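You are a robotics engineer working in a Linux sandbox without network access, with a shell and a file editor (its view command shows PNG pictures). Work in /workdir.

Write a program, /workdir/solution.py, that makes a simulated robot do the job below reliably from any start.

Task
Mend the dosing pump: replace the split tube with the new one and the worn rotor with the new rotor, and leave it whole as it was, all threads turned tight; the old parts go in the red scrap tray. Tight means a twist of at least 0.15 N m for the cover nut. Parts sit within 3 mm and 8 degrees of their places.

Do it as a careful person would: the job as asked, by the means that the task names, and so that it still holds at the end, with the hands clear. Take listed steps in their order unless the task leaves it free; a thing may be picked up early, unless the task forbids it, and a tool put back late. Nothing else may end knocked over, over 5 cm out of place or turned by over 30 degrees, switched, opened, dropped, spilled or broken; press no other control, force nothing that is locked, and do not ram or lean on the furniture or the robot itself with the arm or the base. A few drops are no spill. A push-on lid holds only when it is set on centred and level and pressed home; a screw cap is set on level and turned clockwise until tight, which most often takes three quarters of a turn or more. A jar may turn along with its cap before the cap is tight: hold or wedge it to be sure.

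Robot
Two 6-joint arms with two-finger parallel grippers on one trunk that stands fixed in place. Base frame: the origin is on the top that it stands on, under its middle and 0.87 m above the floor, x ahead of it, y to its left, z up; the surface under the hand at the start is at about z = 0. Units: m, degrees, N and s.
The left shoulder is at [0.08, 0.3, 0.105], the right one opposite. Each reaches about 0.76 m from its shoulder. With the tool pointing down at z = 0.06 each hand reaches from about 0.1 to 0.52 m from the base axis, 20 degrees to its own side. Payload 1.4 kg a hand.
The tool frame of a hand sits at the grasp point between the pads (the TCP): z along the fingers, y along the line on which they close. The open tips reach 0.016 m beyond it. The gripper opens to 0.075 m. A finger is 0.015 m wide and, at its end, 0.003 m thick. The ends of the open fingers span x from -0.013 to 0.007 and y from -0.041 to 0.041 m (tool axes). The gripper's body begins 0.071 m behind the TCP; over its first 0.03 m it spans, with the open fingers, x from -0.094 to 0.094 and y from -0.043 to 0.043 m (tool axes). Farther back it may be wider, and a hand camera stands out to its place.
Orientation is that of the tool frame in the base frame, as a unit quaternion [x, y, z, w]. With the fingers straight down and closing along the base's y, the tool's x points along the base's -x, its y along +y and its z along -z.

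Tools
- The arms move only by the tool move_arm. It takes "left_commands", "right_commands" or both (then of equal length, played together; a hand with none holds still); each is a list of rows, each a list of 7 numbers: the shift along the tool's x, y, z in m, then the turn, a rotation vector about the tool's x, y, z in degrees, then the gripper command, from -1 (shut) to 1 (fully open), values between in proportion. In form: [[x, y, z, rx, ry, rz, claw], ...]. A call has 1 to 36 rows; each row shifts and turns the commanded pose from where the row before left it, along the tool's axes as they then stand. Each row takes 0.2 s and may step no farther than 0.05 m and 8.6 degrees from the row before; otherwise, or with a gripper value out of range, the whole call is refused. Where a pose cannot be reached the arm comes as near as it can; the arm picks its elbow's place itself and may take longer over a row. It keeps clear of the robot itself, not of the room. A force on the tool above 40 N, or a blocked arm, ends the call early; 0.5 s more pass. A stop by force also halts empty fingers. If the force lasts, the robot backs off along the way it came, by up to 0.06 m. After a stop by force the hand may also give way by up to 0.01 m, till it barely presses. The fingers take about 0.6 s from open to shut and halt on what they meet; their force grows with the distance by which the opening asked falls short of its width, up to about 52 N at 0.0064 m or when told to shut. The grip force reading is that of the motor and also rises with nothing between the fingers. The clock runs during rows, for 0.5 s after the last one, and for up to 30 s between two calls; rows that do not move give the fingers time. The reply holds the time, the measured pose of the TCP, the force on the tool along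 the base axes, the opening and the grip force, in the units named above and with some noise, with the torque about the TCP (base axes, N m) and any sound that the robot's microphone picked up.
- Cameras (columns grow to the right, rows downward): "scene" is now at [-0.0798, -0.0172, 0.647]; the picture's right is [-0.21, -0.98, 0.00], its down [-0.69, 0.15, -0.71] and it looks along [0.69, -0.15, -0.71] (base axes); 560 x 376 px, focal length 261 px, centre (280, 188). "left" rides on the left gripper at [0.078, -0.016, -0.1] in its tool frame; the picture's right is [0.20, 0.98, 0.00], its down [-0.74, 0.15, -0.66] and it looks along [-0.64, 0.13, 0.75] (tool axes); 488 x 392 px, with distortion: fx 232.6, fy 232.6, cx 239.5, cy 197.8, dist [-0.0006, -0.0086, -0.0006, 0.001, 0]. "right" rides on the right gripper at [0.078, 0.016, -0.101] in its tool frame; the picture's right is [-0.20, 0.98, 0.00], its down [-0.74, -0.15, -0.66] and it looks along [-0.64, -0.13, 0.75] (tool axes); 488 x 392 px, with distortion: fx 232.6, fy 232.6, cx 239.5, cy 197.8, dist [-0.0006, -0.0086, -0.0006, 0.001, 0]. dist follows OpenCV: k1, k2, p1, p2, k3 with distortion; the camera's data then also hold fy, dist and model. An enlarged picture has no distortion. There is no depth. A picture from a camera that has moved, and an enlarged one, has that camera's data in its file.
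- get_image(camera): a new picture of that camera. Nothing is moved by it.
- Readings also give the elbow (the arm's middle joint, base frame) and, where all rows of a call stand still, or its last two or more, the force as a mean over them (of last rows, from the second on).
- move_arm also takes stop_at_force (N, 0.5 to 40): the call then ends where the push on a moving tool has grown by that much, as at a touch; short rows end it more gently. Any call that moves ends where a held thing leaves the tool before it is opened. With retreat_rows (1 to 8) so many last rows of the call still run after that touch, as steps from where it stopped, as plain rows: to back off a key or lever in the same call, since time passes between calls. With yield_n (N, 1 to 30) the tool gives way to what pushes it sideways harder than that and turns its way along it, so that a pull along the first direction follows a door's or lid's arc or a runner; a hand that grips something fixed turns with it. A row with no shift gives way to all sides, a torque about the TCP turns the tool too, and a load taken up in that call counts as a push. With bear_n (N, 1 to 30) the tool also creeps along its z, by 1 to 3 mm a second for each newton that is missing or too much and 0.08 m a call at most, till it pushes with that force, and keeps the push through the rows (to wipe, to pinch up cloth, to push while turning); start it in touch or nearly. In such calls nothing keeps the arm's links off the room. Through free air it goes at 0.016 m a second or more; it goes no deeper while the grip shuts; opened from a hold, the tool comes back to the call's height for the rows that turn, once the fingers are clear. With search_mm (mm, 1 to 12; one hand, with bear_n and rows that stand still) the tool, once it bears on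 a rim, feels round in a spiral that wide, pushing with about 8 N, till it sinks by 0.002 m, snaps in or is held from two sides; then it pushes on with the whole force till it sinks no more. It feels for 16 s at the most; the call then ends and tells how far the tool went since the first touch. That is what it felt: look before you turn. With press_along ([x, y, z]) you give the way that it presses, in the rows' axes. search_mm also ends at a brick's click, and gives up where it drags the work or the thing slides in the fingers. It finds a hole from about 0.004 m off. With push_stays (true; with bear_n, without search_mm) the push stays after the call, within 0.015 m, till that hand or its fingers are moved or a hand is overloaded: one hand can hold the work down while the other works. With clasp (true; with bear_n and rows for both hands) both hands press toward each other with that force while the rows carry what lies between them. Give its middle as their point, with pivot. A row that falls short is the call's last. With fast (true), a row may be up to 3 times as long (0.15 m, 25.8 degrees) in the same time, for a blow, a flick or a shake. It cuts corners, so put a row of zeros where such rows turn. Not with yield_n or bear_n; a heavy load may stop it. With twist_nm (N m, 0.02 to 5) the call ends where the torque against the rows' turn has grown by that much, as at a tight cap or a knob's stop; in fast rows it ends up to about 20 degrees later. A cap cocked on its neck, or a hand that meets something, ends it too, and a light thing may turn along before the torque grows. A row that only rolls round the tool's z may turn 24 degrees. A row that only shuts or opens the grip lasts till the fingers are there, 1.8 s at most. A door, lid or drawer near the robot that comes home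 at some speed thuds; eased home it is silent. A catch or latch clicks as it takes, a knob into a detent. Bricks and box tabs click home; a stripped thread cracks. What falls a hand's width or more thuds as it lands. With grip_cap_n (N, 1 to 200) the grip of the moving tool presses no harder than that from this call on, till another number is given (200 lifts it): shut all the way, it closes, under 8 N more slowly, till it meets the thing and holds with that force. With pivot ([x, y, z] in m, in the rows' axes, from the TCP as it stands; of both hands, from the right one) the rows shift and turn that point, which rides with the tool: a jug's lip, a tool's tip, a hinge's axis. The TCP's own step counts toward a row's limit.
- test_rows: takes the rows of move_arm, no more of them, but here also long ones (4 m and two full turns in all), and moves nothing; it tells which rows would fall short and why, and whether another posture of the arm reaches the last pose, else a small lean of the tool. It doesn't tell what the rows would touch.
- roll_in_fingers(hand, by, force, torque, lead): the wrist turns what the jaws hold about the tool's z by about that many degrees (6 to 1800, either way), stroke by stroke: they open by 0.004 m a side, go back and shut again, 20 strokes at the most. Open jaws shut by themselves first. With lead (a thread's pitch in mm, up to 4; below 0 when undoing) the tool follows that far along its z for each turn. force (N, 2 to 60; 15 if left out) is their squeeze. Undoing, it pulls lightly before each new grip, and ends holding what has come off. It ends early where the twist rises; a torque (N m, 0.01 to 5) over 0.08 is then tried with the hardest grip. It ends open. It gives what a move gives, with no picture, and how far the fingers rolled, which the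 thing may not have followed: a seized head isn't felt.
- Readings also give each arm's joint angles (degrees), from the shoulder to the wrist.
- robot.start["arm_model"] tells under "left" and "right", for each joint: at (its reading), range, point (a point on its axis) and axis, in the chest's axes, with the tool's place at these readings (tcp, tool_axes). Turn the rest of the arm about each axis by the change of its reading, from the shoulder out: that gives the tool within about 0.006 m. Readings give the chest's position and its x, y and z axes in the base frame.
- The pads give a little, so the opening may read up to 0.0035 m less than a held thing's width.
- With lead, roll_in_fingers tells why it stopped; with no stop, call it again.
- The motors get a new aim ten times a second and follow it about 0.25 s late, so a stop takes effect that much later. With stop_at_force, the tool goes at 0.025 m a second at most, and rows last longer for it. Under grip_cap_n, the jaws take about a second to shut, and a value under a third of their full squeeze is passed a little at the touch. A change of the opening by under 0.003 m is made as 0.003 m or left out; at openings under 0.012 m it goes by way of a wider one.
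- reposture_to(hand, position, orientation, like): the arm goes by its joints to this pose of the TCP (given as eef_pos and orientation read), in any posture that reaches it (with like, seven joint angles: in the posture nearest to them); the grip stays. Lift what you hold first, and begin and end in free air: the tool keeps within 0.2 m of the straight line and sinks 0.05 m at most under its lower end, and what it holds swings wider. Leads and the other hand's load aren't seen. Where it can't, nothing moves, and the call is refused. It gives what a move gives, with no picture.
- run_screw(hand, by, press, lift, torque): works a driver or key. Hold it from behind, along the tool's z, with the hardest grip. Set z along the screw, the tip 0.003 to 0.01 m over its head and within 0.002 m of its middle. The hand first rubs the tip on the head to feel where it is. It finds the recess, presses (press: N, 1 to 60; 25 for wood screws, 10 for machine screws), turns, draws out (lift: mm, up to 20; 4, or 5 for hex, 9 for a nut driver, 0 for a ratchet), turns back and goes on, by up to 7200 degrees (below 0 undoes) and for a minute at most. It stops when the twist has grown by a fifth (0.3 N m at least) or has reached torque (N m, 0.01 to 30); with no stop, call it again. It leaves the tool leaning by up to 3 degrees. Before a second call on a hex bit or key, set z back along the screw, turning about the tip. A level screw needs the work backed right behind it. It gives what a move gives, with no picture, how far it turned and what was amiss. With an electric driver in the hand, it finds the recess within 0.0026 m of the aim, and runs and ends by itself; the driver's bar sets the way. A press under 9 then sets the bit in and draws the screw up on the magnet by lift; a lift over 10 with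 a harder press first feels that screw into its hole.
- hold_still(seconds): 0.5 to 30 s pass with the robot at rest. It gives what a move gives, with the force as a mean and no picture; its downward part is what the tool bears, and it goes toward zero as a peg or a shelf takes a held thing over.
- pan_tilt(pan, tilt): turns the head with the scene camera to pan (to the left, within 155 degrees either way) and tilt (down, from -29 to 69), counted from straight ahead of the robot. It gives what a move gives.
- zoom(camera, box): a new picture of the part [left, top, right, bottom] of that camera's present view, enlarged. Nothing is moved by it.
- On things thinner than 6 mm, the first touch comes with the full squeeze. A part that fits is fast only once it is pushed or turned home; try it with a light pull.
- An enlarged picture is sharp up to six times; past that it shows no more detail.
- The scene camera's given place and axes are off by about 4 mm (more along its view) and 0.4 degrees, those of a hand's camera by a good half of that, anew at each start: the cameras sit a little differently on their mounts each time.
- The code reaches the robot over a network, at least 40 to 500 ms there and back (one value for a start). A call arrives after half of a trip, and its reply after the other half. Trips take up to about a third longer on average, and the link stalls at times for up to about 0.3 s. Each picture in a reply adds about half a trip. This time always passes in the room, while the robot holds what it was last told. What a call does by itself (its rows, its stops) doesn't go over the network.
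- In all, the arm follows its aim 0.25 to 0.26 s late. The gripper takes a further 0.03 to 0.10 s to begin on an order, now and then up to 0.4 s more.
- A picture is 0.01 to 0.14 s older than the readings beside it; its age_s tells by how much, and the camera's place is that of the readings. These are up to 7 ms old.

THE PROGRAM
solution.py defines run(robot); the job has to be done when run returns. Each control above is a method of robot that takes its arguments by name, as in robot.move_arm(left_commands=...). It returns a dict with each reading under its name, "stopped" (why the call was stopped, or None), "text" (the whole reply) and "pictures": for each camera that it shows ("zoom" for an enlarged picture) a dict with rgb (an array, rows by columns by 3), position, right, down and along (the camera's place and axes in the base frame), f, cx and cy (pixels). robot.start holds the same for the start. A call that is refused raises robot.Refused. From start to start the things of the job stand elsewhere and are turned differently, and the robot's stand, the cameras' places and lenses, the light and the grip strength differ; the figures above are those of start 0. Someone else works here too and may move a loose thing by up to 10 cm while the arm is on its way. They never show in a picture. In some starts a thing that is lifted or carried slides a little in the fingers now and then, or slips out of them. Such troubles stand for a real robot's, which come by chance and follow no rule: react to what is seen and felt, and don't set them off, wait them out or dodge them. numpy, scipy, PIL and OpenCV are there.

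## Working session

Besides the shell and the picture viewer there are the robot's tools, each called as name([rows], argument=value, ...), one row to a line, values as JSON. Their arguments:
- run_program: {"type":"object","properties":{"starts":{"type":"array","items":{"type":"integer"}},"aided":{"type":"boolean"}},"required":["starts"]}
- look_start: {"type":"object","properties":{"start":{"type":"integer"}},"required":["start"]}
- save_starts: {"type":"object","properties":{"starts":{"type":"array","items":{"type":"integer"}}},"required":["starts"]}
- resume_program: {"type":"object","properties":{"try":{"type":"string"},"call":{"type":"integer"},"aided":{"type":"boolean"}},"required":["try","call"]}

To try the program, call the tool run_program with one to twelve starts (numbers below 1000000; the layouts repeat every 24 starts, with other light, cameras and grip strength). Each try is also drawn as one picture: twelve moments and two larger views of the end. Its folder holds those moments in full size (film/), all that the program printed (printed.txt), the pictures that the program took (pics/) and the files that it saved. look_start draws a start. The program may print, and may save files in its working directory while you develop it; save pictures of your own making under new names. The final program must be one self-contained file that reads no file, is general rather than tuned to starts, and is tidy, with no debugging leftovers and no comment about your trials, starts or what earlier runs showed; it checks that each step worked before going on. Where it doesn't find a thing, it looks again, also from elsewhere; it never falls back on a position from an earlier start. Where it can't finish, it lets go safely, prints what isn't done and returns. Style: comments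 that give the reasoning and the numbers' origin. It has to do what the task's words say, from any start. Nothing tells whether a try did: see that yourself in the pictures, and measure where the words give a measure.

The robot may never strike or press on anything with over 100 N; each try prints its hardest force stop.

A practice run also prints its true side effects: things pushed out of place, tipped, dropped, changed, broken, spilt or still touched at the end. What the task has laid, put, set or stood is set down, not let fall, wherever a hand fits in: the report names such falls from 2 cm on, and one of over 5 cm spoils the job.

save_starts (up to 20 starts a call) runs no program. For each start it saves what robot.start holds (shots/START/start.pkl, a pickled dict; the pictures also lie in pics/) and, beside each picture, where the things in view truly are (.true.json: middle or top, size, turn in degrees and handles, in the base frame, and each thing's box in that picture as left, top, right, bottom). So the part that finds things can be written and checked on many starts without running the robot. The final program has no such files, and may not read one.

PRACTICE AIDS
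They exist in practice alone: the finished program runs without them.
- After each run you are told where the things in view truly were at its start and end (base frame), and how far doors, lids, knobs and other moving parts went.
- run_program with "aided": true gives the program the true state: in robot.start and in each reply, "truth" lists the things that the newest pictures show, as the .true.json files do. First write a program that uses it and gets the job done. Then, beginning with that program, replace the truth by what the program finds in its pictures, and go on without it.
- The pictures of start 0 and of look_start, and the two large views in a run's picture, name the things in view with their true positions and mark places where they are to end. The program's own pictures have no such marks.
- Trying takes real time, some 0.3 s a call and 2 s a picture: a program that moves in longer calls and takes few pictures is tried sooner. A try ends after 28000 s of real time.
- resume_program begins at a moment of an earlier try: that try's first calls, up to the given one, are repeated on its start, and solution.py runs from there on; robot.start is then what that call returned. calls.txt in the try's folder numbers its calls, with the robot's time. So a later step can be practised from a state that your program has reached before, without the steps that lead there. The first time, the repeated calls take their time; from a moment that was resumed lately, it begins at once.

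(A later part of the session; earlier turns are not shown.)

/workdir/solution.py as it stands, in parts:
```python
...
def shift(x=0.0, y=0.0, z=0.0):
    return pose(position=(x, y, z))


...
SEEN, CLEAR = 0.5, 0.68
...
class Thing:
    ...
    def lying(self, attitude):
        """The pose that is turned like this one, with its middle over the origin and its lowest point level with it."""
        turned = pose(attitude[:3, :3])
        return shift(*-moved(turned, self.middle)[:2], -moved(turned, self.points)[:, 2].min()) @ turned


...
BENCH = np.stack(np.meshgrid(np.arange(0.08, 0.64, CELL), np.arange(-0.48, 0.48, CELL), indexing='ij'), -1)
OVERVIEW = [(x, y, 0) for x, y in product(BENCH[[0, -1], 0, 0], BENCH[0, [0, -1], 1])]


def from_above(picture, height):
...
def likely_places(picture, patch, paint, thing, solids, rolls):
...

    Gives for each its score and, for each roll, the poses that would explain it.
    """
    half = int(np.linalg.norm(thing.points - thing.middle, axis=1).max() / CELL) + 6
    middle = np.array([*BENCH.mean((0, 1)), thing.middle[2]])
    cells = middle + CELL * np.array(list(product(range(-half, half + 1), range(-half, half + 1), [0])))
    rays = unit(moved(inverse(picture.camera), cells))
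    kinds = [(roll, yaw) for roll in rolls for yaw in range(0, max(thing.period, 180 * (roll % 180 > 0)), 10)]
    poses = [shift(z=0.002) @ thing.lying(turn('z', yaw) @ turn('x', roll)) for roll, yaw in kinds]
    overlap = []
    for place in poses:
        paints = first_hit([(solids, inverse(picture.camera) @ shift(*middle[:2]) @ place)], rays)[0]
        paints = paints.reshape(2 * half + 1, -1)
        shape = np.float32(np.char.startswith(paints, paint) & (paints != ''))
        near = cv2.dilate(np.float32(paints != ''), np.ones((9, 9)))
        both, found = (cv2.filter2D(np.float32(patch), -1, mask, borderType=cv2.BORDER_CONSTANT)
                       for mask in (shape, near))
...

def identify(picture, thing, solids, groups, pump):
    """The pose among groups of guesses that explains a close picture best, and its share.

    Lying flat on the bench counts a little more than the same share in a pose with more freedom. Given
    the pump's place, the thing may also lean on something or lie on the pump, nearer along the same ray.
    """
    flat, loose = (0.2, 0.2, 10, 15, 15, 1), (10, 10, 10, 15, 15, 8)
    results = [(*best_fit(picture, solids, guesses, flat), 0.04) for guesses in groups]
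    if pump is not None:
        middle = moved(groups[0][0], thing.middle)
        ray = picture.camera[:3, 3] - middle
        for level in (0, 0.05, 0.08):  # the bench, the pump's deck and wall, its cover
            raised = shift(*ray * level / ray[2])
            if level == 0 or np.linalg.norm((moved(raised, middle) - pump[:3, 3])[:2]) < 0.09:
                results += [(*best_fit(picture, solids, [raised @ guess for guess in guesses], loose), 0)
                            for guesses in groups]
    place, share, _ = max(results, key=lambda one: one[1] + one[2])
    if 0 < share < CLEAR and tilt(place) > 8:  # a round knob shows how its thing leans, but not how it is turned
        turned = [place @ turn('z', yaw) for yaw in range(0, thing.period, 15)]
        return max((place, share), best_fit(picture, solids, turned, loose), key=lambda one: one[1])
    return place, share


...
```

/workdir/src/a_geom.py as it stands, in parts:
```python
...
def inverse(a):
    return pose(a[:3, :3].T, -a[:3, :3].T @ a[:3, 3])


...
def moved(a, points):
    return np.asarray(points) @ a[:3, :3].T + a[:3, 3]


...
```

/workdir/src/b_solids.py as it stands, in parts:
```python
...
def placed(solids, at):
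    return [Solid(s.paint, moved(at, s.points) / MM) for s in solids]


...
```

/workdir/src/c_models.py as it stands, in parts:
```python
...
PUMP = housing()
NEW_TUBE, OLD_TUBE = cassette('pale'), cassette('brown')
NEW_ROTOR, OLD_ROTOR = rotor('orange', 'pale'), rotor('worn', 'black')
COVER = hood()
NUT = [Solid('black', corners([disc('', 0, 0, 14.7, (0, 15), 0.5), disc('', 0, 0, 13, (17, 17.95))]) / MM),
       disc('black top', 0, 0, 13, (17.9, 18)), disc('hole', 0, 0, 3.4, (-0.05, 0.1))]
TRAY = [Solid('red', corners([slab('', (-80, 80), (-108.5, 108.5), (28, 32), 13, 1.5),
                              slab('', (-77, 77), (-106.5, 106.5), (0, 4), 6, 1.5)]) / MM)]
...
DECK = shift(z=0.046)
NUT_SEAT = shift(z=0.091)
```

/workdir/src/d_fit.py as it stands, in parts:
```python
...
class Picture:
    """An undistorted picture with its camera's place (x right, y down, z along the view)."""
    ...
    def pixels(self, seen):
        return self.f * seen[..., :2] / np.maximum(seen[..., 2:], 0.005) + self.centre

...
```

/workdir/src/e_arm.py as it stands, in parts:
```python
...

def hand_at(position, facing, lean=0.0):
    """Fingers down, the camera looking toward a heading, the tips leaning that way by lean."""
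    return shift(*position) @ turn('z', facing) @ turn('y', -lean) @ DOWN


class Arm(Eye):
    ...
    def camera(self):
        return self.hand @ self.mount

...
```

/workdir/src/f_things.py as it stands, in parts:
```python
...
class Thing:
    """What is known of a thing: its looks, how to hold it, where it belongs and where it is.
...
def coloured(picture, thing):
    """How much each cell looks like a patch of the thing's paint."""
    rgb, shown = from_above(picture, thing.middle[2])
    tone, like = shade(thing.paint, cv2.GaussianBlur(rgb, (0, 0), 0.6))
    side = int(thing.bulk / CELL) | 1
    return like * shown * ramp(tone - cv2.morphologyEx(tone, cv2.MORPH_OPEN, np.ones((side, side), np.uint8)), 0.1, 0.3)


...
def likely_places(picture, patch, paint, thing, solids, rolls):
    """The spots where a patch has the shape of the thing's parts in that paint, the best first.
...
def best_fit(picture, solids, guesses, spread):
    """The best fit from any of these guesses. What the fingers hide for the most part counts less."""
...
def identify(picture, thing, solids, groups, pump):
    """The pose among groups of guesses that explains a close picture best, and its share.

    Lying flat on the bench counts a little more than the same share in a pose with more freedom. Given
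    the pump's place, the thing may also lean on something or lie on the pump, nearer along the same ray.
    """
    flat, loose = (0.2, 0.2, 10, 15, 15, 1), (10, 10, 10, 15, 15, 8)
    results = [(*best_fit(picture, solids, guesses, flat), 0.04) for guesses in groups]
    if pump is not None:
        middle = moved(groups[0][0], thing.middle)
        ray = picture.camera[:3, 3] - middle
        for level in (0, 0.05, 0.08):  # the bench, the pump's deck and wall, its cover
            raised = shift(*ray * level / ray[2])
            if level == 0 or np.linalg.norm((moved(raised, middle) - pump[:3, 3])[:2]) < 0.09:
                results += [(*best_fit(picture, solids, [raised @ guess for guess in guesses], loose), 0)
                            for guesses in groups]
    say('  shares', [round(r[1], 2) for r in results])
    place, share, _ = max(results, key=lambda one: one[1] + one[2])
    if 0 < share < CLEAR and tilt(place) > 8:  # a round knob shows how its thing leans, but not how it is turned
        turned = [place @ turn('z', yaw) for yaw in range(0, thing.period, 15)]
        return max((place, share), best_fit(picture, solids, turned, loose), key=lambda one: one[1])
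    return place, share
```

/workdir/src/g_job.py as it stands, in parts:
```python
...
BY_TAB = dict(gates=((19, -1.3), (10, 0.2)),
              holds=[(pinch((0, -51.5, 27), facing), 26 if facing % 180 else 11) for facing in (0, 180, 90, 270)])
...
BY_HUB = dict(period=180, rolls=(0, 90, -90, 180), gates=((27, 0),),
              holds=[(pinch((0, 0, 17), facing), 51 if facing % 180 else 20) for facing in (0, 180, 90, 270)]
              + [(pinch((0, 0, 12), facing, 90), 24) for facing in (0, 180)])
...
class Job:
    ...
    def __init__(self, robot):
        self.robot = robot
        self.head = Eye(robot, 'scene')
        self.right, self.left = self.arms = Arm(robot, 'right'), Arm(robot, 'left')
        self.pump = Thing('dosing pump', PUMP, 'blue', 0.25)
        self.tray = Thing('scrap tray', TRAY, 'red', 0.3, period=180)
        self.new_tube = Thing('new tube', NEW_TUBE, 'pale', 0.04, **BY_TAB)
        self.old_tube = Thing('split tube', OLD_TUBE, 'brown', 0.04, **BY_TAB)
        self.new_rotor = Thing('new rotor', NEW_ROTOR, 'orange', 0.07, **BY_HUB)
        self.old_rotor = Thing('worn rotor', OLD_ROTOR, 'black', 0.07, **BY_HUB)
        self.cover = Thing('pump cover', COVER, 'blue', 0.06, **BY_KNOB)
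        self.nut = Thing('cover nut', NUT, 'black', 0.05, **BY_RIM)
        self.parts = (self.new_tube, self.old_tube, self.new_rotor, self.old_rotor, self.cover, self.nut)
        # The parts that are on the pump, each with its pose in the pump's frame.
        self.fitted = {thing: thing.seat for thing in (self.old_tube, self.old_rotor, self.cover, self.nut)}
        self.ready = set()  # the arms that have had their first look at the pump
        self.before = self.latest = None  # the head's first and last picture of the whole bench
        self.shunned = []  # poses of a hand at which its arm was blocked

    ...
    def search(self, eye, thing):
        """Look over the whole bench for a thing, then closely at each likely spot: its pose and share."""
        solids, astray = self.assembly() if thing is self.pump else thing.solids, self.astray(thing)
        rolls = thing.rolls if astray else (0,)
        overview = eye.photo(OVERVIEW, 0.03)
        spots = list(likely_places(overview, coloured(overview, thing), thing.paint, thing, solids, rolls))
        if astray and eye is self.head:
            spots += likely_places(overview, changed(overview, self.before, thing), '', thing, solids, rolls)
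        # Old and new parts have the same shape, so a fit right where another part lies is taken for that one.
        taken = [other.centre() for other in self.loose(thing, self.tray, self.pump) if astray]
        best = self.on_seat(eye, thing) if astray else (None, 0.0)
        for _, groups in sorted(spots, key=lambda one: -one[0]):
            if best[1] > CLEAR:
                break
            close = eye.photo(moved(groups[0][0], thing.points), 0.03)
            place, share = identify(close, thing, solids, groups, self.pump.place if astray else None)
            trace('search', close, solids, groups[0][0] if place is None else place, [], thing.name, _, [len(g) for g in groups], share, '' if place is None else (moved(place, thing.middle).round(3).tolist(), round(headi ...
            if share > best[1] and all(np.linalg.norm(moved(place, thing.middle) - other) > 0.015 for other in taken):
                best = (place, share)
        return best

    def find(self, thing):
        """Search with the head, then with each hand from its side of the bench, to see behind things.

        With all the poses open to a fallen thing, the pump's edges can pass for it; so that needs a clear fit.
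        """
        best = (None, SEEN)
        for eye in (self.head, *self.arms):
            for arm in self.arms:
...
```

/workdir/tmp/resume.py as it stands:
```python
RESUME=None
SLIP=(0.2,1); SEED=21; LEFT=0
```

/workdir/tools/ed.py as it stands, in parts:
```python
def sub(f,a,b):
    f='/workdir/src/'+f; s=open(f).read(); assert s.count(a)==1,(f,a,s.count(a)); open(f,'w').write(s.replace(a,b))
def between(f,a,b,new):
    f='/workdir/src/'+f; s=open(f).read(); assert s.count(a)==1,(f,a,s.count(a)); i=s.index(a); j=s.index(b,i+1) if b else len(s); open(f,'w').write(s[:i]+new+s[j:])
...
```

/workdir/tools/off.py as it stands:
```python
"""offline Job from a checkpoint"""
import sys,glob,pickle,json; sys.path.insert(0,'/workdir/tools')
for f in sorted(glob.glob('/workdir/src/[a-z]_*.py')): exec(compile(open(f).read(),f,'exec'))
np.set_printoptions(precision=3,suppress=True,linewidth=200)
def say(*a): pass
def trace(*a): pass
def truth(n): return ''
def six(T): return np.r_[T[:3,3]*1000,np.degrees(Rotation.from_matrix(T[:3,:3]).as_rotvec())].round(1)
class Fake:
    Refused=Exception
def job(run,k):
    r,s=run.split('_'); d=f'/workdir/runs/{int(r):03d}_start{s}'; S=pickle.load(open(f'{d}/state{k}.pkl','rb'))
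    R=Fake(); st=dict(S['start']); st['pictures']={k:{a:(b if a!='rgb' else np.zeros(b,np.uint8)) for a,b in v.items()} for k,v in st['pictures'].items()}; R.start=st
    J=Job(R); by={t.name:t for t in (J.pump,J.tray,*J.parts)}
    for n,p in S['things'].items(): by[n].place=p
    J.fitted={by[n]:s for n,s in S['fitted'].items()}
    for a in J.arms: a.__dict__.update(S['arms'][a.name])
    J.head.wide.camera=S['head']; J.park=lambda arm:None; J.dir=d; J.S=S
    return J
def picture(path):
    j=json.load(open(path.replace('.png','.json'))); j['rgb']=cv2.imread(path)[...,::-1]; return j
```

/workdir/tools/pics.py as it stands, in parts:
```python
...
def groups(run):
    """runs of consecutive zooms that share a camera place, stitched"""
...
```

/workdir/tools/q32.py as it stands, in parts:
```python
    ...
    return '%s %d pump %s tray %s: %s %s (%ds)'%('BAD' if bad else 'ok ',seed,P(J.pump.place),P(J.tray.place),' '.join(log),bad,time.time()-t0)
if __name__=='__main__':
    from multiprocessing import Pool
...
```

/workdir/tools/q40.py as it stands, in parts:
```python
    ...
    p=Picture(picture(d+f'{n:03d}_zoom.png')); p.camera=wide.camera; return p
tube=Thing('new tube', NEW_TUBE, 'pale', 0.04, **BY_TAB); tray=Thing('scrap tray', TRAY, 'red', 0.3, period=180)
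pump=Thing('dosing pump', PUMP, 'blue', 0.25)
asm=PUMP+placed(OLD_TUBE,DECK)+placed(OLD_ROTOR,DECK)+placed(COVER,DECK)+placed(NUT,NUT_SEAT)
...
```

```bash
cd /workdir/tools && cat > q41.py <<'E'
"""survey fits on recorded head pictures: flat against free height"""
from off import *
import os,multiprocessing as mp
asm=PUMP+placed(OLD_TUBE,DECK)+placed(OLD_ROTOR,DECK)+placed(COVER,DECK)+placed(NUT,NUT_SEAT)
def things():
    return ((Thing('dosing pump', PUMP, 'blue', 0.25),asm),(Thing('scrap tray', TRAY, 'red', 0.3, period=180),TRAY),
      (Thing('new tube', NEW_TUBE, 'pale', 0.04, **BY_TAB),NEW_TUBE),(Thing('new rotor', NEW_ROTOR, 'orange', 0.07, **BY_HUB),NEW_ROTOR))
def true(s):
    T={}
    for f in glob.glob(f'/workdir/shots/{s%24}/pics/*.true.json'):
        for t in json.load(open(f))['things']:
            if 'centre' in t: T[t['name']]=t
    return T
def load(d):
    wide=Picture(picture(d+'/pics/002_scene.png')); Z=[]
    for f in sorted(glob.glob(d+'/pics/*_zoom.png'))[:24]:
        j=json.load(open(f.replace('.png','.json')))
        if np.abs(np.array(j['position'])-wide.camera[:3,3]).max()<0.002:
            p=Picture(picture(f)); p.camera=wide.camera; Z.append(p)
    return wide,Z
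def closeup(Z,pt):
    c=[z for z in Z if z.f>1.3*Z[0].f]
    return min(c,key=lambda z:np.linalg.norm(z.pixels(moved(inverse(z.camera),pt))-z.size/2)/z.f)
def one(d):
    s=int(d.split('start')[1]); T=true(s); wide,Z=load(d); out={}
    for th,sol in things():
        spots=sorted(likely_places(Z[0],coloured(Z[0],th),th.paint,th,sol,(0,)),key=lambda o:-o[0])
        g=spots[0][1]; cl=closeup(Z,moved(g[0][0],th.middle))
        a=best_fit(cl,sol,g[0],(0.2,0.2,10,15,15,1)); b=best_fit(cl,sol,g[0],(0.2,0.2,10,15,15,12))
        key='cover nut' if th.name=='dosing pump' else th.name
        out[th.name]=(a,b,np.array(T[key]['centre']) if key in T else None)
    return s,wide.camera,out
if __name__=='__main__':
    ds=sorted(glob.glob('/workdir/runs/04[0-5]_start*'))
    R=mp.Pool(2).map(one,ds,1); pickle.dump(R,open('/tmp/q41.pkl','wb'))
E
time OMP_NUM_THREADS=1 timeout 570 python3 q41.py; cat > q42.py <<'E'
from q41 import *
R=pickle.load(open('/tmp/q41.pkl','rb'))
for s,cam,out in R:
    print(s,' | '.join('%.2f %.2f z%5.1f'%(a[1],b[1],b[0][2,3]*1000 if b[0] is not None else 99) for a,b,t in out.values()))
E
python3 q42.py
```

```text
252 0.89 0.89 z  2.6 | 0.84 0.85 z  3.9 | 0.76 0.99 z 10.5 | 0.74 0.81 z 11.1
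253 0.85 0.89 z -3.9 | 0.74 0.75 z -3.6 | 0.98 0.98 z  1.2 | 0.90 0.90 z  3.0
254 0.91 0.92 z -2.4 | 0.82 0.83 z -0.3 | 0.96 0.96 z  2.9 | 0.88 0.90 z  5.8
255 0.90 0.91 z -0.5 | 0.83 0.83 z  0.0 | 0.98 0.98 z  7.0 | 0.82 0.87 z  7.5
256 0.86 0.91 z -1.7 | 0.81 0.84 z -0.8 | 0.98 0.98 z  5.0 | 0.84 0.81 z  6.3
257 0.86 0.94 z -2.5 | 0.86 0.79 z -7.9 | 0.98 0.97 z  4.1 | 0.91 0.90 z  5.4
258 0.89 0.93 z  7.9 | 0.78 0.86 z 14.8 | 0.57 0.99 z 14.7 | 0.75 0.90 z 15.5
259 0.92 0.92 z -0.8 | 0.80 0.84 z  6.7 | 0.99 0.99 z  6.0 | 0.88 0.85 z  6.4
260 0.86 0.89 z  6.3 | 0.82 0.80 z  2.7 | 0.59 0.96 z 14.7 | 0.73 0.85 z 13.4
261 0.91 0.91 z  2.6 | 0.74 0.84 z 12.1 | 0.83 0.92 z  9.2 | 0.80 0.84 z  9.7
262 0.85 0.82 z -1.4 | 0.87 0.87 z  4.5 | 0.90 0.92 z  5.3 | 0.80 0.84 z  5.8
274 0.85 0.86 z  2.3 | 0.86 0.87 z  7.2 | 0.78 0.99 z 11.1 | 0.71 0.90 z 13.3
300 0.78 0.92 z -8.3 | 0.73 0.86 z -4.2 | 0.97 0.97 z -0.7 | 0.82 0.80 z  0.3
301 0.91 0.91 z  2.5 | 0.84 0.84 z  2.3 | 0.97 0.98 z  8.6 | 0.83 0.92 z 10.5
302 0.92 0.92 z  1.8 | 0.82 0.82 z  3.6 | 0.96 0.96 z  8.0 | 0.82 0.89 z 10.4
303 0.93 0.93 z  3.6 | 0.83 0.82 z  6.5 | 0.95 0.99 z  9.3 | 0.81 0.87 z  8.7
304 0.81 0.84 z -7.0 | 0.84 0.83 z  1.0 | 0.98 0.98 z  1.0 | 0.81 0.83 z -0.9
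305 0.88 0.94 z -3.2 | 0.87 0.76 z -6.5 | 0.99 0.99 z  2.8 | 0.90 0.91 z  4.7
306 0.86 0.86 z -2.4 | 0.87 0.87 z  1.7 | 0.98 0.99 z  6.7 | 0.90 0.90 z  6.9
307 0.91 0.92 z  3.3 | 0.81 0.81 z  2.9 | 0.75 0.97 z 10.6 | 0.76 0.80 z 10.1
308 0.88 0.90 z  1.1 | 0.87 0.86 z  4.4 | 0.78 0.97 z 10.3 | 0.76 0.87 z 12.0
309 0.81 0.94 z -7.2 | 0.77 0.77 z  2.0 | 0.92 0.93 z -1.1 | 0.86 0.86 z -0.1
310 0.83 0.83 z  2.0 | 0.83 0.86 z  6.5 | 0.90 0.97 z  8.0 | 0.78 0.87 z 10.5
311 0.86 0.93 z -5.7 | 0.87 0.86 z -0.6 | 0.99 0.98 z  1.0 | 0.86 0.87 z  0.8
312 0.86 0.86 z  2.5 | 0.80 0.81 z  2.7 | 0.96 0.98 z  6.6 | 0.83 0.84 z  6.4
313 0.90 0.92 z  0.0 | 0.75 0.85 z  5.0 | 0.98 0.98 z  6.7 | 0.87 0.92 z  8.5
314 0.85 0.84 z  2.9 | 0.87 0.79 z -5.1 | 0.66 0.97 z 13.3 | 0.77 0.88 z 13.9
315 0.88 0.87 z  4.0 | 0.76 0.86 z  9.2 | 0.75 0.99 z 11.8 | 0.81 0.94 z 12.6
316 0.87 0.92 z -6.0 | 0.88 0.75 z -6.5 | 0.97 0.96 z -0.6 | 0.80 0.78 z  0.4
317 0.83 0.83 z  7.6 | 0.57 0.88 z 17.6 | 0.56 0.96 z 14.6 | 0.73 0.76 z 13.5
318 0.89 0.89 z  7.7 | 0.59 0.81 z 17.6 | 0.54 0.94 z 14.8 | 0.73 0.86 z 14.2
319 0.88 0.87 z  0.9 | 0.83 0.85 z  6.7 | 0.97 0.99 z  9.4 | 0.81 0.88 z  8.0
320 0.87 0.87 z  4.4 | 0.73 0.81 z  5.0 | 0.79 0.98 z 10.2 | 0.83 0.91 z  9.7
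321 0.89 0.91 z -0.6 | 0.77 0.81 z -2.2 | 0.97 0.98 z  7.8 | 0.80 0.89 z  7.2
322 0.82 0.88 z -2.8 | 0.87 0.86 z  4.5 | 0.98 0.98 z  2.1 | 0.91 0.94 z  5.0
323 0.70 0.92 z -8.1 | 0.82 0.86 z -2.4 | 0.90 0.89 z -0.2 | 0.90 0.92 z  1.8
324 0.91 0.91 z  1.9 | 0.76 0.87 z  7.1 | 0.91 0.99 z  8.9 | 0.75 0.88 z 10.2
325 0.89 0.90 z  1.1 | 0.86 0.84 z  5.3 | 0.97 0.98 z 10.1 | 0.79 0.90 z 11.5
326 0.92 0.91 z -2.2 | 0.83 0.85 z  6.5 | 0.98 0.99 z  3.7 | 0.88 0.90 z  6.0
327 0.92 0.91 z  5.5 | 0.72 0.85 z 10.7 | 0.54 0.98 z 14.5 | 0.69 0.88 z 15.9
328 0.89 0.89 z -2.1 | 0.81 0.81 z  5.0 | 0.99 0.99 z  5.1 | 0.81 0.83 z  4.7
329 0.82 0.92 z -5.0 | 0.86 0.86 z -0.4 | 0.98 0.98 z  1.6 | 0.90 0.91 z  3.7
330 0.84 0.92 z -7.4 | 0.86 0.86 z  0.8 | 0.99 0.98 z  1.0 | 0.88 0.87 z  1.4
331 0.91 0.91 z  3.6 | 0.73 0.85 z 10.1 | 0.65 0.99 z 12.7 | 0.76 0.78 z 12.0
332 0.88 0.89 z -2.0 | 0.87 0.76 z -3.5 | 0.97 0.97 z  4.3 | 0.85 0.85 z  3.8
333 0.78 0.95 z -6.8 | 0.61 0.80 z -4.4 | 0.98 0.98 z -3.0 | 0.90 0.90 z -0.8
334 0.86 0.83 z -0.6 | 0.87 0.77 z -1.1 | 0.88 0.90 z  5.5 | 0.81 0.77 z  6.0
335 0.85 0.92 z -2.2 | 0.86 0.86 z  2.4 | 0.97 0.97 z  6.7 | 0.84 0.84 z  4.8
360 0.88 0.85 z -3.2 | 0.85 0.85 z  4.1 | 0.99 0.98 z  3.8 | 0.88 0.88 z  3.3
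361 0.62 0.89 z -9.2 | 0.48 0.84 z -7.1 | 0.98 0.98 z -0.7 | 0.90 0.90 z  1.7
362 0.83 0.82 z  1.3 | 0.86 0.80 z -0.1 | 0.98 0.97 z  5.1 | 0.86 0.88 z  5.3
363 0.92 0.92 z  3.9 | 0.83 0.85 z  7.7 | 0.76 0.99 z 11.8 | 0.81 0.92 z 12.9
364 0.90 0.89 z  2.0 | 0.78 0.85 z  8.9 | 0.77 0.96 z 10.5 | 0.79 0.81 z  9.2
365 0.88 0.89 z -1.0 | 0.87 0.87 z  4.2 | 0.97 0.97 z  3.6 | 0.84 0.88 z  4.8
366 0.91 0.92 z -3.1 | 0.78 0.79 z -3.1 | 0.97 0.97 z  4.5 | 0.85 0.86 z  5.4
367 0.87 0.87 z  2.2 | 0.83 0.83 z  1.9 | 0.95 0.98 z  9.2 | 0.81 0.88 z  8.8
368 0.90 0.91 z  4.8 | 0.80 0.82 z  4.5 | 0.86 0.97 z  9.8 | 0.78 0.86 z 10.4
369 0.90 0.89 z  6.6 | 0.60 0.76 z  7.6 | 0.63 0.98 z 13.3 | 0.73 0.76 z 11.8
370 0.90 0.89 z -1.7 | 0.87 0.88 z  4.7 | 0.98 0.98 z  6.4 | 0.89 0.91 z  9.1
371 0.90 0.92 z -3.2 | 0.80 0.73 z -2.8 | 0.96 0.96 z  3.2 | 0.90 0.90 z  4.8
372 0.86 0.92 z  5.0 | 0.78 0.77 z  3.0 | 0.85 0.97 z 10.6 | 0.77 0.86 z  9.9
373 0.88 0.87 z  0.4 | 0.78 0.86 z  9.8 | 0.98 0.98 z  6.1 | 0.91 0.92 z  6.6
374 0.92 0.92 z  1.0 | 0.83 0.83 z  0.5 | 0.96 0.96 z  6.9 | 0.81 0.88 z 10.0
375 0.89 0.89 z  3.8 | 0.75 0.73 z  2.5 | 0.68 0.99 z 12.7 | 0.71 0.79 z  9.6
376 0.62 0.86 z 13.1 | 0.49 0.76 z 11.3 | 0.49 0.98 z 22.1 | 0.00 0.00 z 99.0
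377 0.90 0.90 z  2.1 | 0.74 0.75 z -0.0 | 0.97 0.99 z  7.9 | 0.89 0.93 z  9.2
378 0.87 0.91 z -3.8 | 0.86 0.86 z  2.9 | 0.99 0.99 z  4.4 | 0.84 0.88 z  5.3
379 0.93 0.92 z -2.2 | 0.75 0.72 z  0.1 | 0.98 0.99 z  5.6 | 0.86 0.85 z  5.2
380 0.90 0.90 z -1.0 | 0.83 0.75 z -2.9 | 0.97 0.97 z  4.7 | 0.87 0.87 z  5.6
381 0.86 0.93 z -3.8 | 0.65 0.81 z -4.5 | 0.92 0.92 z  2.4 | 0.86 0.86 z  2.8
382 0.87 0.84 z -4.5 | 0.80 0.75 z  3.5 | 0.90 0.90 z -0.1 | 0.79 0.79 z  1.9
383 0.92 0.93 z -0.5 | 0.84 0.87 z  5.1 | 0.98 0.98 z  6.4 | 0.86 0.86 z  5.7
real	3m16.027s
user	5m55.920s
sys	0m9.974s
```

```bash
cd /workdir/tools && cat > q42.py <<'E'
from q41 import *
R=pickle.load(open('/tmp/q41.pkl','rb'))
for th,sol in things():
    E=[]
    for s,cam,out in R:
        a,b,t=out[th.name]
        if t is None or b[0] is None or a[0] is None: continue
        m=np.zeros(3) if th.name=='dosing pump' else th.middle
        A=moved(a[0],m); B=moved(b[0],m); h=b[0][2,3]-0.002
        ray=B-cam[:3,3]; C=B-ray*h/ray[2]; v=cam[:3,2]; D=B-v*h/v[2]
        E.append([(X-t)[:2]*1000 for X in (A,B,C,D)])
    E=np.array(E); print(th.name,len(E))
    for k,n in enumerate(('flat','straight down','along ray','along view')): print('  ',n,'mean',E[:,k].mean(0),'sd',E[:,k].std(0),'max',np.linalg.norm(E[:,k],axis=1).max().round(1))
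E
python3 q42.py; cat final.sh mk.sh ed.py
```

```text
dosing pump 72
   flat mean [0.47  1.104] sd [4.721 4.388] max 11.9
   straight down mean [1.287 1.121] sd [4.746 4.417] max 12.6
   along ray mean [0.004 1.195] sd [4.996 4.393] max 13.0
   along view mean [-0.184  1.14 ] sd [5.135 4.425] max 13.3
scrap tray 72
   flat mean [-0.905  2.599] sd [6.286 5.036] max 18.5
   straight down mean [-1.671  2.855] sd [5.395 4.987] max 16.9
   along ray mean [-0.845  2.512] sd [5.968 5.133] max 18.5
   along view mean [-1.009  2.871] sd [5.621 4.98 ] max 16.0
new tube 72
   flat mean [2.343 2.221] sd [5.626 5.135] max 17.2
   straight down mean [-0.595  0.662] sd [4.698 4.581] max 13.9
   along ray mean [3.244 2.573] sd [5.799 5.179] max 17.0
   along view mean [2.846 0.679] sd [5.489 4.56 ] max 14.0
new rotor 71
   flat mean [2.07  2.512] sd [5.167 4.944] max 14.3
   straight down mean [-1.196  0.664] sd [4.831 4.427] max 13.7
   along ray mean [2.4   2.718] sd [5.24  4.984] max 15.1
   along view mean [2.543 0.678] sd [5.179 4.405] max 13.4
#!/bin/sh
cd /workdir
cat src/0_head.txt src/[a-z]_*.py | grep -vE '^\s*(say|trace|checkpoint)\(' > solution.py
python3 - <<'Q'
import ast,re,collections
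s=open('solution.py').read(); t=ast.parse(s)
for i,l in enumerate(s.split('\n'),1):
    if len(l)>120: print('long',i,len(l))
loads=collections.Counter(n.id if isinstance(n,ast.Name) else n.attr for n in ast.walk(t) if isinstance(n,(ast.Name,ast.Attribute)) and isinstance(n.ctx,ast.Load))
for n in ast.walk(t):
    k=n.name if isinstance(n,(ast.FunctionDef,ast.ClassDef)) else n.attr if isinstance(n,ast.Attribute) and isinstance(n.ctx,ast.Store) else n.id if isinstance(n,ast.Name) and isinstance(n.ctx,ast.Store) else None
    if k and not loads[k] and k not in('_','run','__init__'): print('unused',k,n.lineno)
for f in ast.walk(t):
    if isinstance(f,ast.FunctionDef):
        L={n.id for n in ast.walk(f) if isinstance(n,ast.Name) and isinstance(n.ctx,ast.Load)}
        for k in {n.id for n in ast.walk(f) if isinstance(n,ast.Name) and isinstance(n.ctx,ast.Store)}|{a.arg for a in f.args.args}:
            if k not in L and k not in('_','self'): print('unused local',f.name,k)
print(len(s.split('\n')),'lines',[w for w in('truth','say(','trace(','six(','open(','pickle') if w in s])
Q
#!/bin/sh
# mk.sh [RUN_START step] : dev build, optionally resuming at a step
cd /workdir
if [ -n "$1" ]; then python3 - "$1" "$2" > tmp/resume.py <<'P'
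import sys,glob,base64,pickle
r,s=sys.argv[1].split('_'); d=f'/workdir/runs/{int(r):03d}_start{s}'; b=open(f'{d}/state{sys.argv[2]}.pkl','rb').read()
print('import base64; RESUME=_pk.loads(base64.b64decode(%r))'%base64.b64encode(b)); print('try',d.split('/')[-1],'call',pickle.loads(b)['calls'],file=sys.stderr)
P
else echo "RESUME=None" > tmp/resume.py; fi
echo "SLIP=${SLIP:-None}; SEED=${SEED:-0}; LEFT=${LEFT:-0}" >> tmp/resume.py
cat src/[a-z]_*.py exp/dev.py tmp/resume.py ${MAIN:-exp/main.py} > solution.py; python3 -c "import ast;ast.parse(open('solution.py').read())"
def sub(f,a,b):
    f='/workdir/src/'+f; s=open(f).read(); assert s.count(a)==1,(f,a,s.count(a)); open(f,'w').write(s.replace(a,b))
def between(f,a,b,new):
    f='/workdir/src/'+f; s=open(f).read(); assert s.count(a)==1,(f,a,s.count(a)); i=s.index(a); j=s.index(b,i+1) if b else len(s); open(f,'w').write(s[:i]+new+s[j:])
g='g_job.py'; e='e_arm.py'; t='f_things.py'; d='d_fit.py'
```

```bash
cd /workdir/tools && python3 - <<'E'
from ed import *
sub(t,"""OVERVIEW = [(x, y, 0) for x, y in product(BENCH[[0, -1], 0, 0], BENCH[0, [0, -1], 1])]
""","""OVERVIEW = [(x, y, 0) for x, y in product(BENCH[[0, -1], 0, 0], BENCH[0, [0, -1], 1])]
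GROUND = 0.002  # halfway between the bench and the floor of a tray
""")
sub(t,"poses = [shift(z=0.002) @ thing.lying(","poses = [shift(z=GROUND) @ thing.lying(")
between(t,"def identify(","    say('  shares'",'''def identify(picture, thing, solids, groups, pump):
    """The pose among groups of guesses that explains a close picture of a fallen thing best, and its share.

    Lying flat on the bench counts a little more than the same share in a pose with more freedom. The
    thing may also lean on something or lie on the pump, nearer along the same ray.
    """
    flat, loose = (0.2, 0.2, 10, 15, 15, 1), (10, 10, 10, 15, 15, 8)
    results = [(*best_fit(picture, solids, guesses, flat), 0.04) for guesses in groups]
    middle = moved(groups[0][0], thing.middle)
    ray = picture.camera[:3, 3] - middle
    for level in (0, 0.05, 0.08):  # the bench, the pump's deck and wall, its cover
        raised = shift(*ray * level / ray[2])
        if level == 0 or np.linalg.norm((moved(raised, middle) - pump[:3, 3])[:2]) < 0.09:
            results += [(*best_fit(picture, solids, [raised @ guess for guess in guesses], loose), 0)
                        for guesses in groups]
''')
sub(g,"""            place, share = identify(close, thing, solids, groups, self.pump.place if astray else None)
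""","""            if astray:
                place, share = identify(close, thing, solids, groups, self.pump.place)
            else:  # upright, but at any height within three times the 4 mm by which a camera's place is off
                place, share = best_fit(close, solids, groups[0], (0.2, 0.2, 10, 15, 15, 12))
""")
sub(g,"""                best = (place, share)
        return best

    def find(""","""                best = (place, share)
        if astray or best[1] <= SEEN:
            return best
        # It stands on the bench, so any other height is the camera's error. The pump shows it best.
        error = shift(z=GROUND - best[0][2, 3])
        if eye is self.head and self.pump.place is None:
            eye.wide.camera = error @ eye.wide.camera
        return error @ best[0], best[1]

    def find(""")
E
cd .. && tools/final.sh && diff old/final_d.py solution.py; grep -n "wide" src/e_arm.py src/g_job.py
```

```text
1607 lines []
732a733
> GROUND = 0.002  # halfway between the bench and the floor of a tray
786c787
<     poses = [shift(z=0.002) @ thing.lying(turn('z', yaw) @ turn('x', roll)) for roll, yaw in kinds]
---
>     poses = [shift(z=GROUND) @ thing.lying(turn('z', yaw) @ turn('x', roll)) for roll, yaw in kinds]
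825c826
<     """The pose among groups of guesses that explains a close picture best, and its share.
---
>     """The pose among groups of guesses that explains a close picture of a fallen thing best, and its share.
827,828c828,829
<     Lying flat on the bench counts a little more than the same share in a pose with more freedom. Given
<     the pump's place, the thing may also lean on something or lie on the pump, nearer along the same ray.
---
>     Lying flat on the bench counts a little more than the same share in a pose with more freedom. The
>     thing may also lean on something or lie on the pump, nearer along the same ray.
832,839c833,839
<     if pump is not None:
<         middle = moved(groups[0][0], thing.middle)
<         ray = picture.camera[:3, 3] - middle
<         for level in (0, 0.05, 0.08):  # the bench, the pump's deck and wall, its cover
<             raised = shift(*ray * level / ray[2])
<             if level == 0 or np.linalg.norm((moved(raised, middle) - pump[:3, 3])[:2]) < 0.09:
<                 results += [(*best_fit(picture, solids, [raised @ guess for guess in guesses], loose), 0)
<                             for guesses in groups]
---
>     middle = moved(groups[0][0], thing.middle)
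>     ray = picture.camera[:3, 3] - middle
>     for level in (0, 0.05, 0.08):  # the bench, the pump's deck and wall, its cover
>         raised = shift(*ray * level / ray[2])
>         if level == 0 or np.linalg.norm((moved(raised, middle) - pump[:3, 3])[:2]) < 0.09:
>             results += [(*best_fit(picture, solids, [raised @ guess for guess in guesses], loose), 0)
>                         for guesses in groups]
1002c1002,1005
<             place, share = identify(close, thing, solids, groups, self.pump.place if astray else None)
---
>             if astray:
>                 place, share = identify(close, thing, solids, groups, self.pump.place)
>             else:  # upright, but at any height within three times the 4 mm by which a camera's place is off
>                 place, share = best_fit(close, solids, groups[0], (0.2, 0.2, 10, 15, 15, 12))
1005c1008,1014
<         return best
---
>         if astray or best[1] <= SEEN:
>             return best
>         # It stands on the bench, so any other height is the camera's error. The pump shows it best.
>         error = shift(z=GROUND - best[0][2, 3])
>         if eye is self.head and self.pump.place is None:
>             eye.wide.camera = error @ eye.wide.camera
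>         return error @ best[0], best[1]
src/e_arm.py:38:        self.mount = inverse(self.reading) @ self.wide.camera
src/e_arm.py:201:        """Fit a thing in a new picture, and if that goes badly in a wider one: its pose and share."""
src/g_job.py:171:            eye.wide.camera = error @ eye.wide.camera
src/g_job.py:270:            # 3 cm all round is plenty, and wider stretches are better kept for what comes later.
src/g_job.py:703:        self.head.wide = Picture(self.robot.get_image(camera='scene')['pictures']['scene'])
```

```bash
cd /workdir/tools && cat > q43.py <<'E'
from q41 import *
d='/workdir/runs/045_start376'; wide,Z=load(d)
for th,sol in things()[:3]:
    spots=sorted(likely_places(Z[0],coloured(Z[0],th),th.paint,th,sol,(0,)),key=lambda o:-o[0])
    for sc,g in spots:
        cl=closeup(Z,moved(g[0][0],th.middle)); p,s=best_fit(cl,sol,g[0],(0.2,0.2,10,15,15,12))
        print(th.name,round(float(sc),2),round(s,2),p is not None and six(p))
E
OMP_NUM_THREADS=1 python3 q43.py; cp ../solution.py ../old/final_e.py
```

```text
dosing pump 0.69 0.86 [ 333.4    4.3   13.1    0.5    0.  -113.3]
dosing pump 0.25 0.2 [418.3 -27.3   8.8   0.   -0.  156.3]
dosing pump 0.21 0.25 [ 280.6   27.9   11.5   -0.     0.  -112.5]
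dosing pump 0.21 0.23 [ 362.8   73.9    6.8    0.     0.  -107.6]
scrap tray 0.85 0.76 [ 378.  -258.2   11.3   -0.    -0.    84.5]
scrap tray 0.54 0.35 [ 316.5 -252.4   11.    -0.    -0.    84.5]
scrap tray 0.53 0.28 [ 463.6 -266.3   11.7   -0.     0.    84.5]
scrap tray 0.45 0.12 [ 365.2 -200.5    8.9    0.     0.    -5.4]
new tube 0.58 0.98 [385.5 323.4  22.1  -0.2  -0.3 102.6]
new tube 0.48 0.18 [503.6 381.6  -1.4  -0.    0.  -89.5]
new tube 0.47 0.15 [ 190.   342.     3.6   -0.    -0.  -179.4]
new tube 0.46 0.21 [307.4 -28.7  -8.6   0.   -0.  156.6]
```

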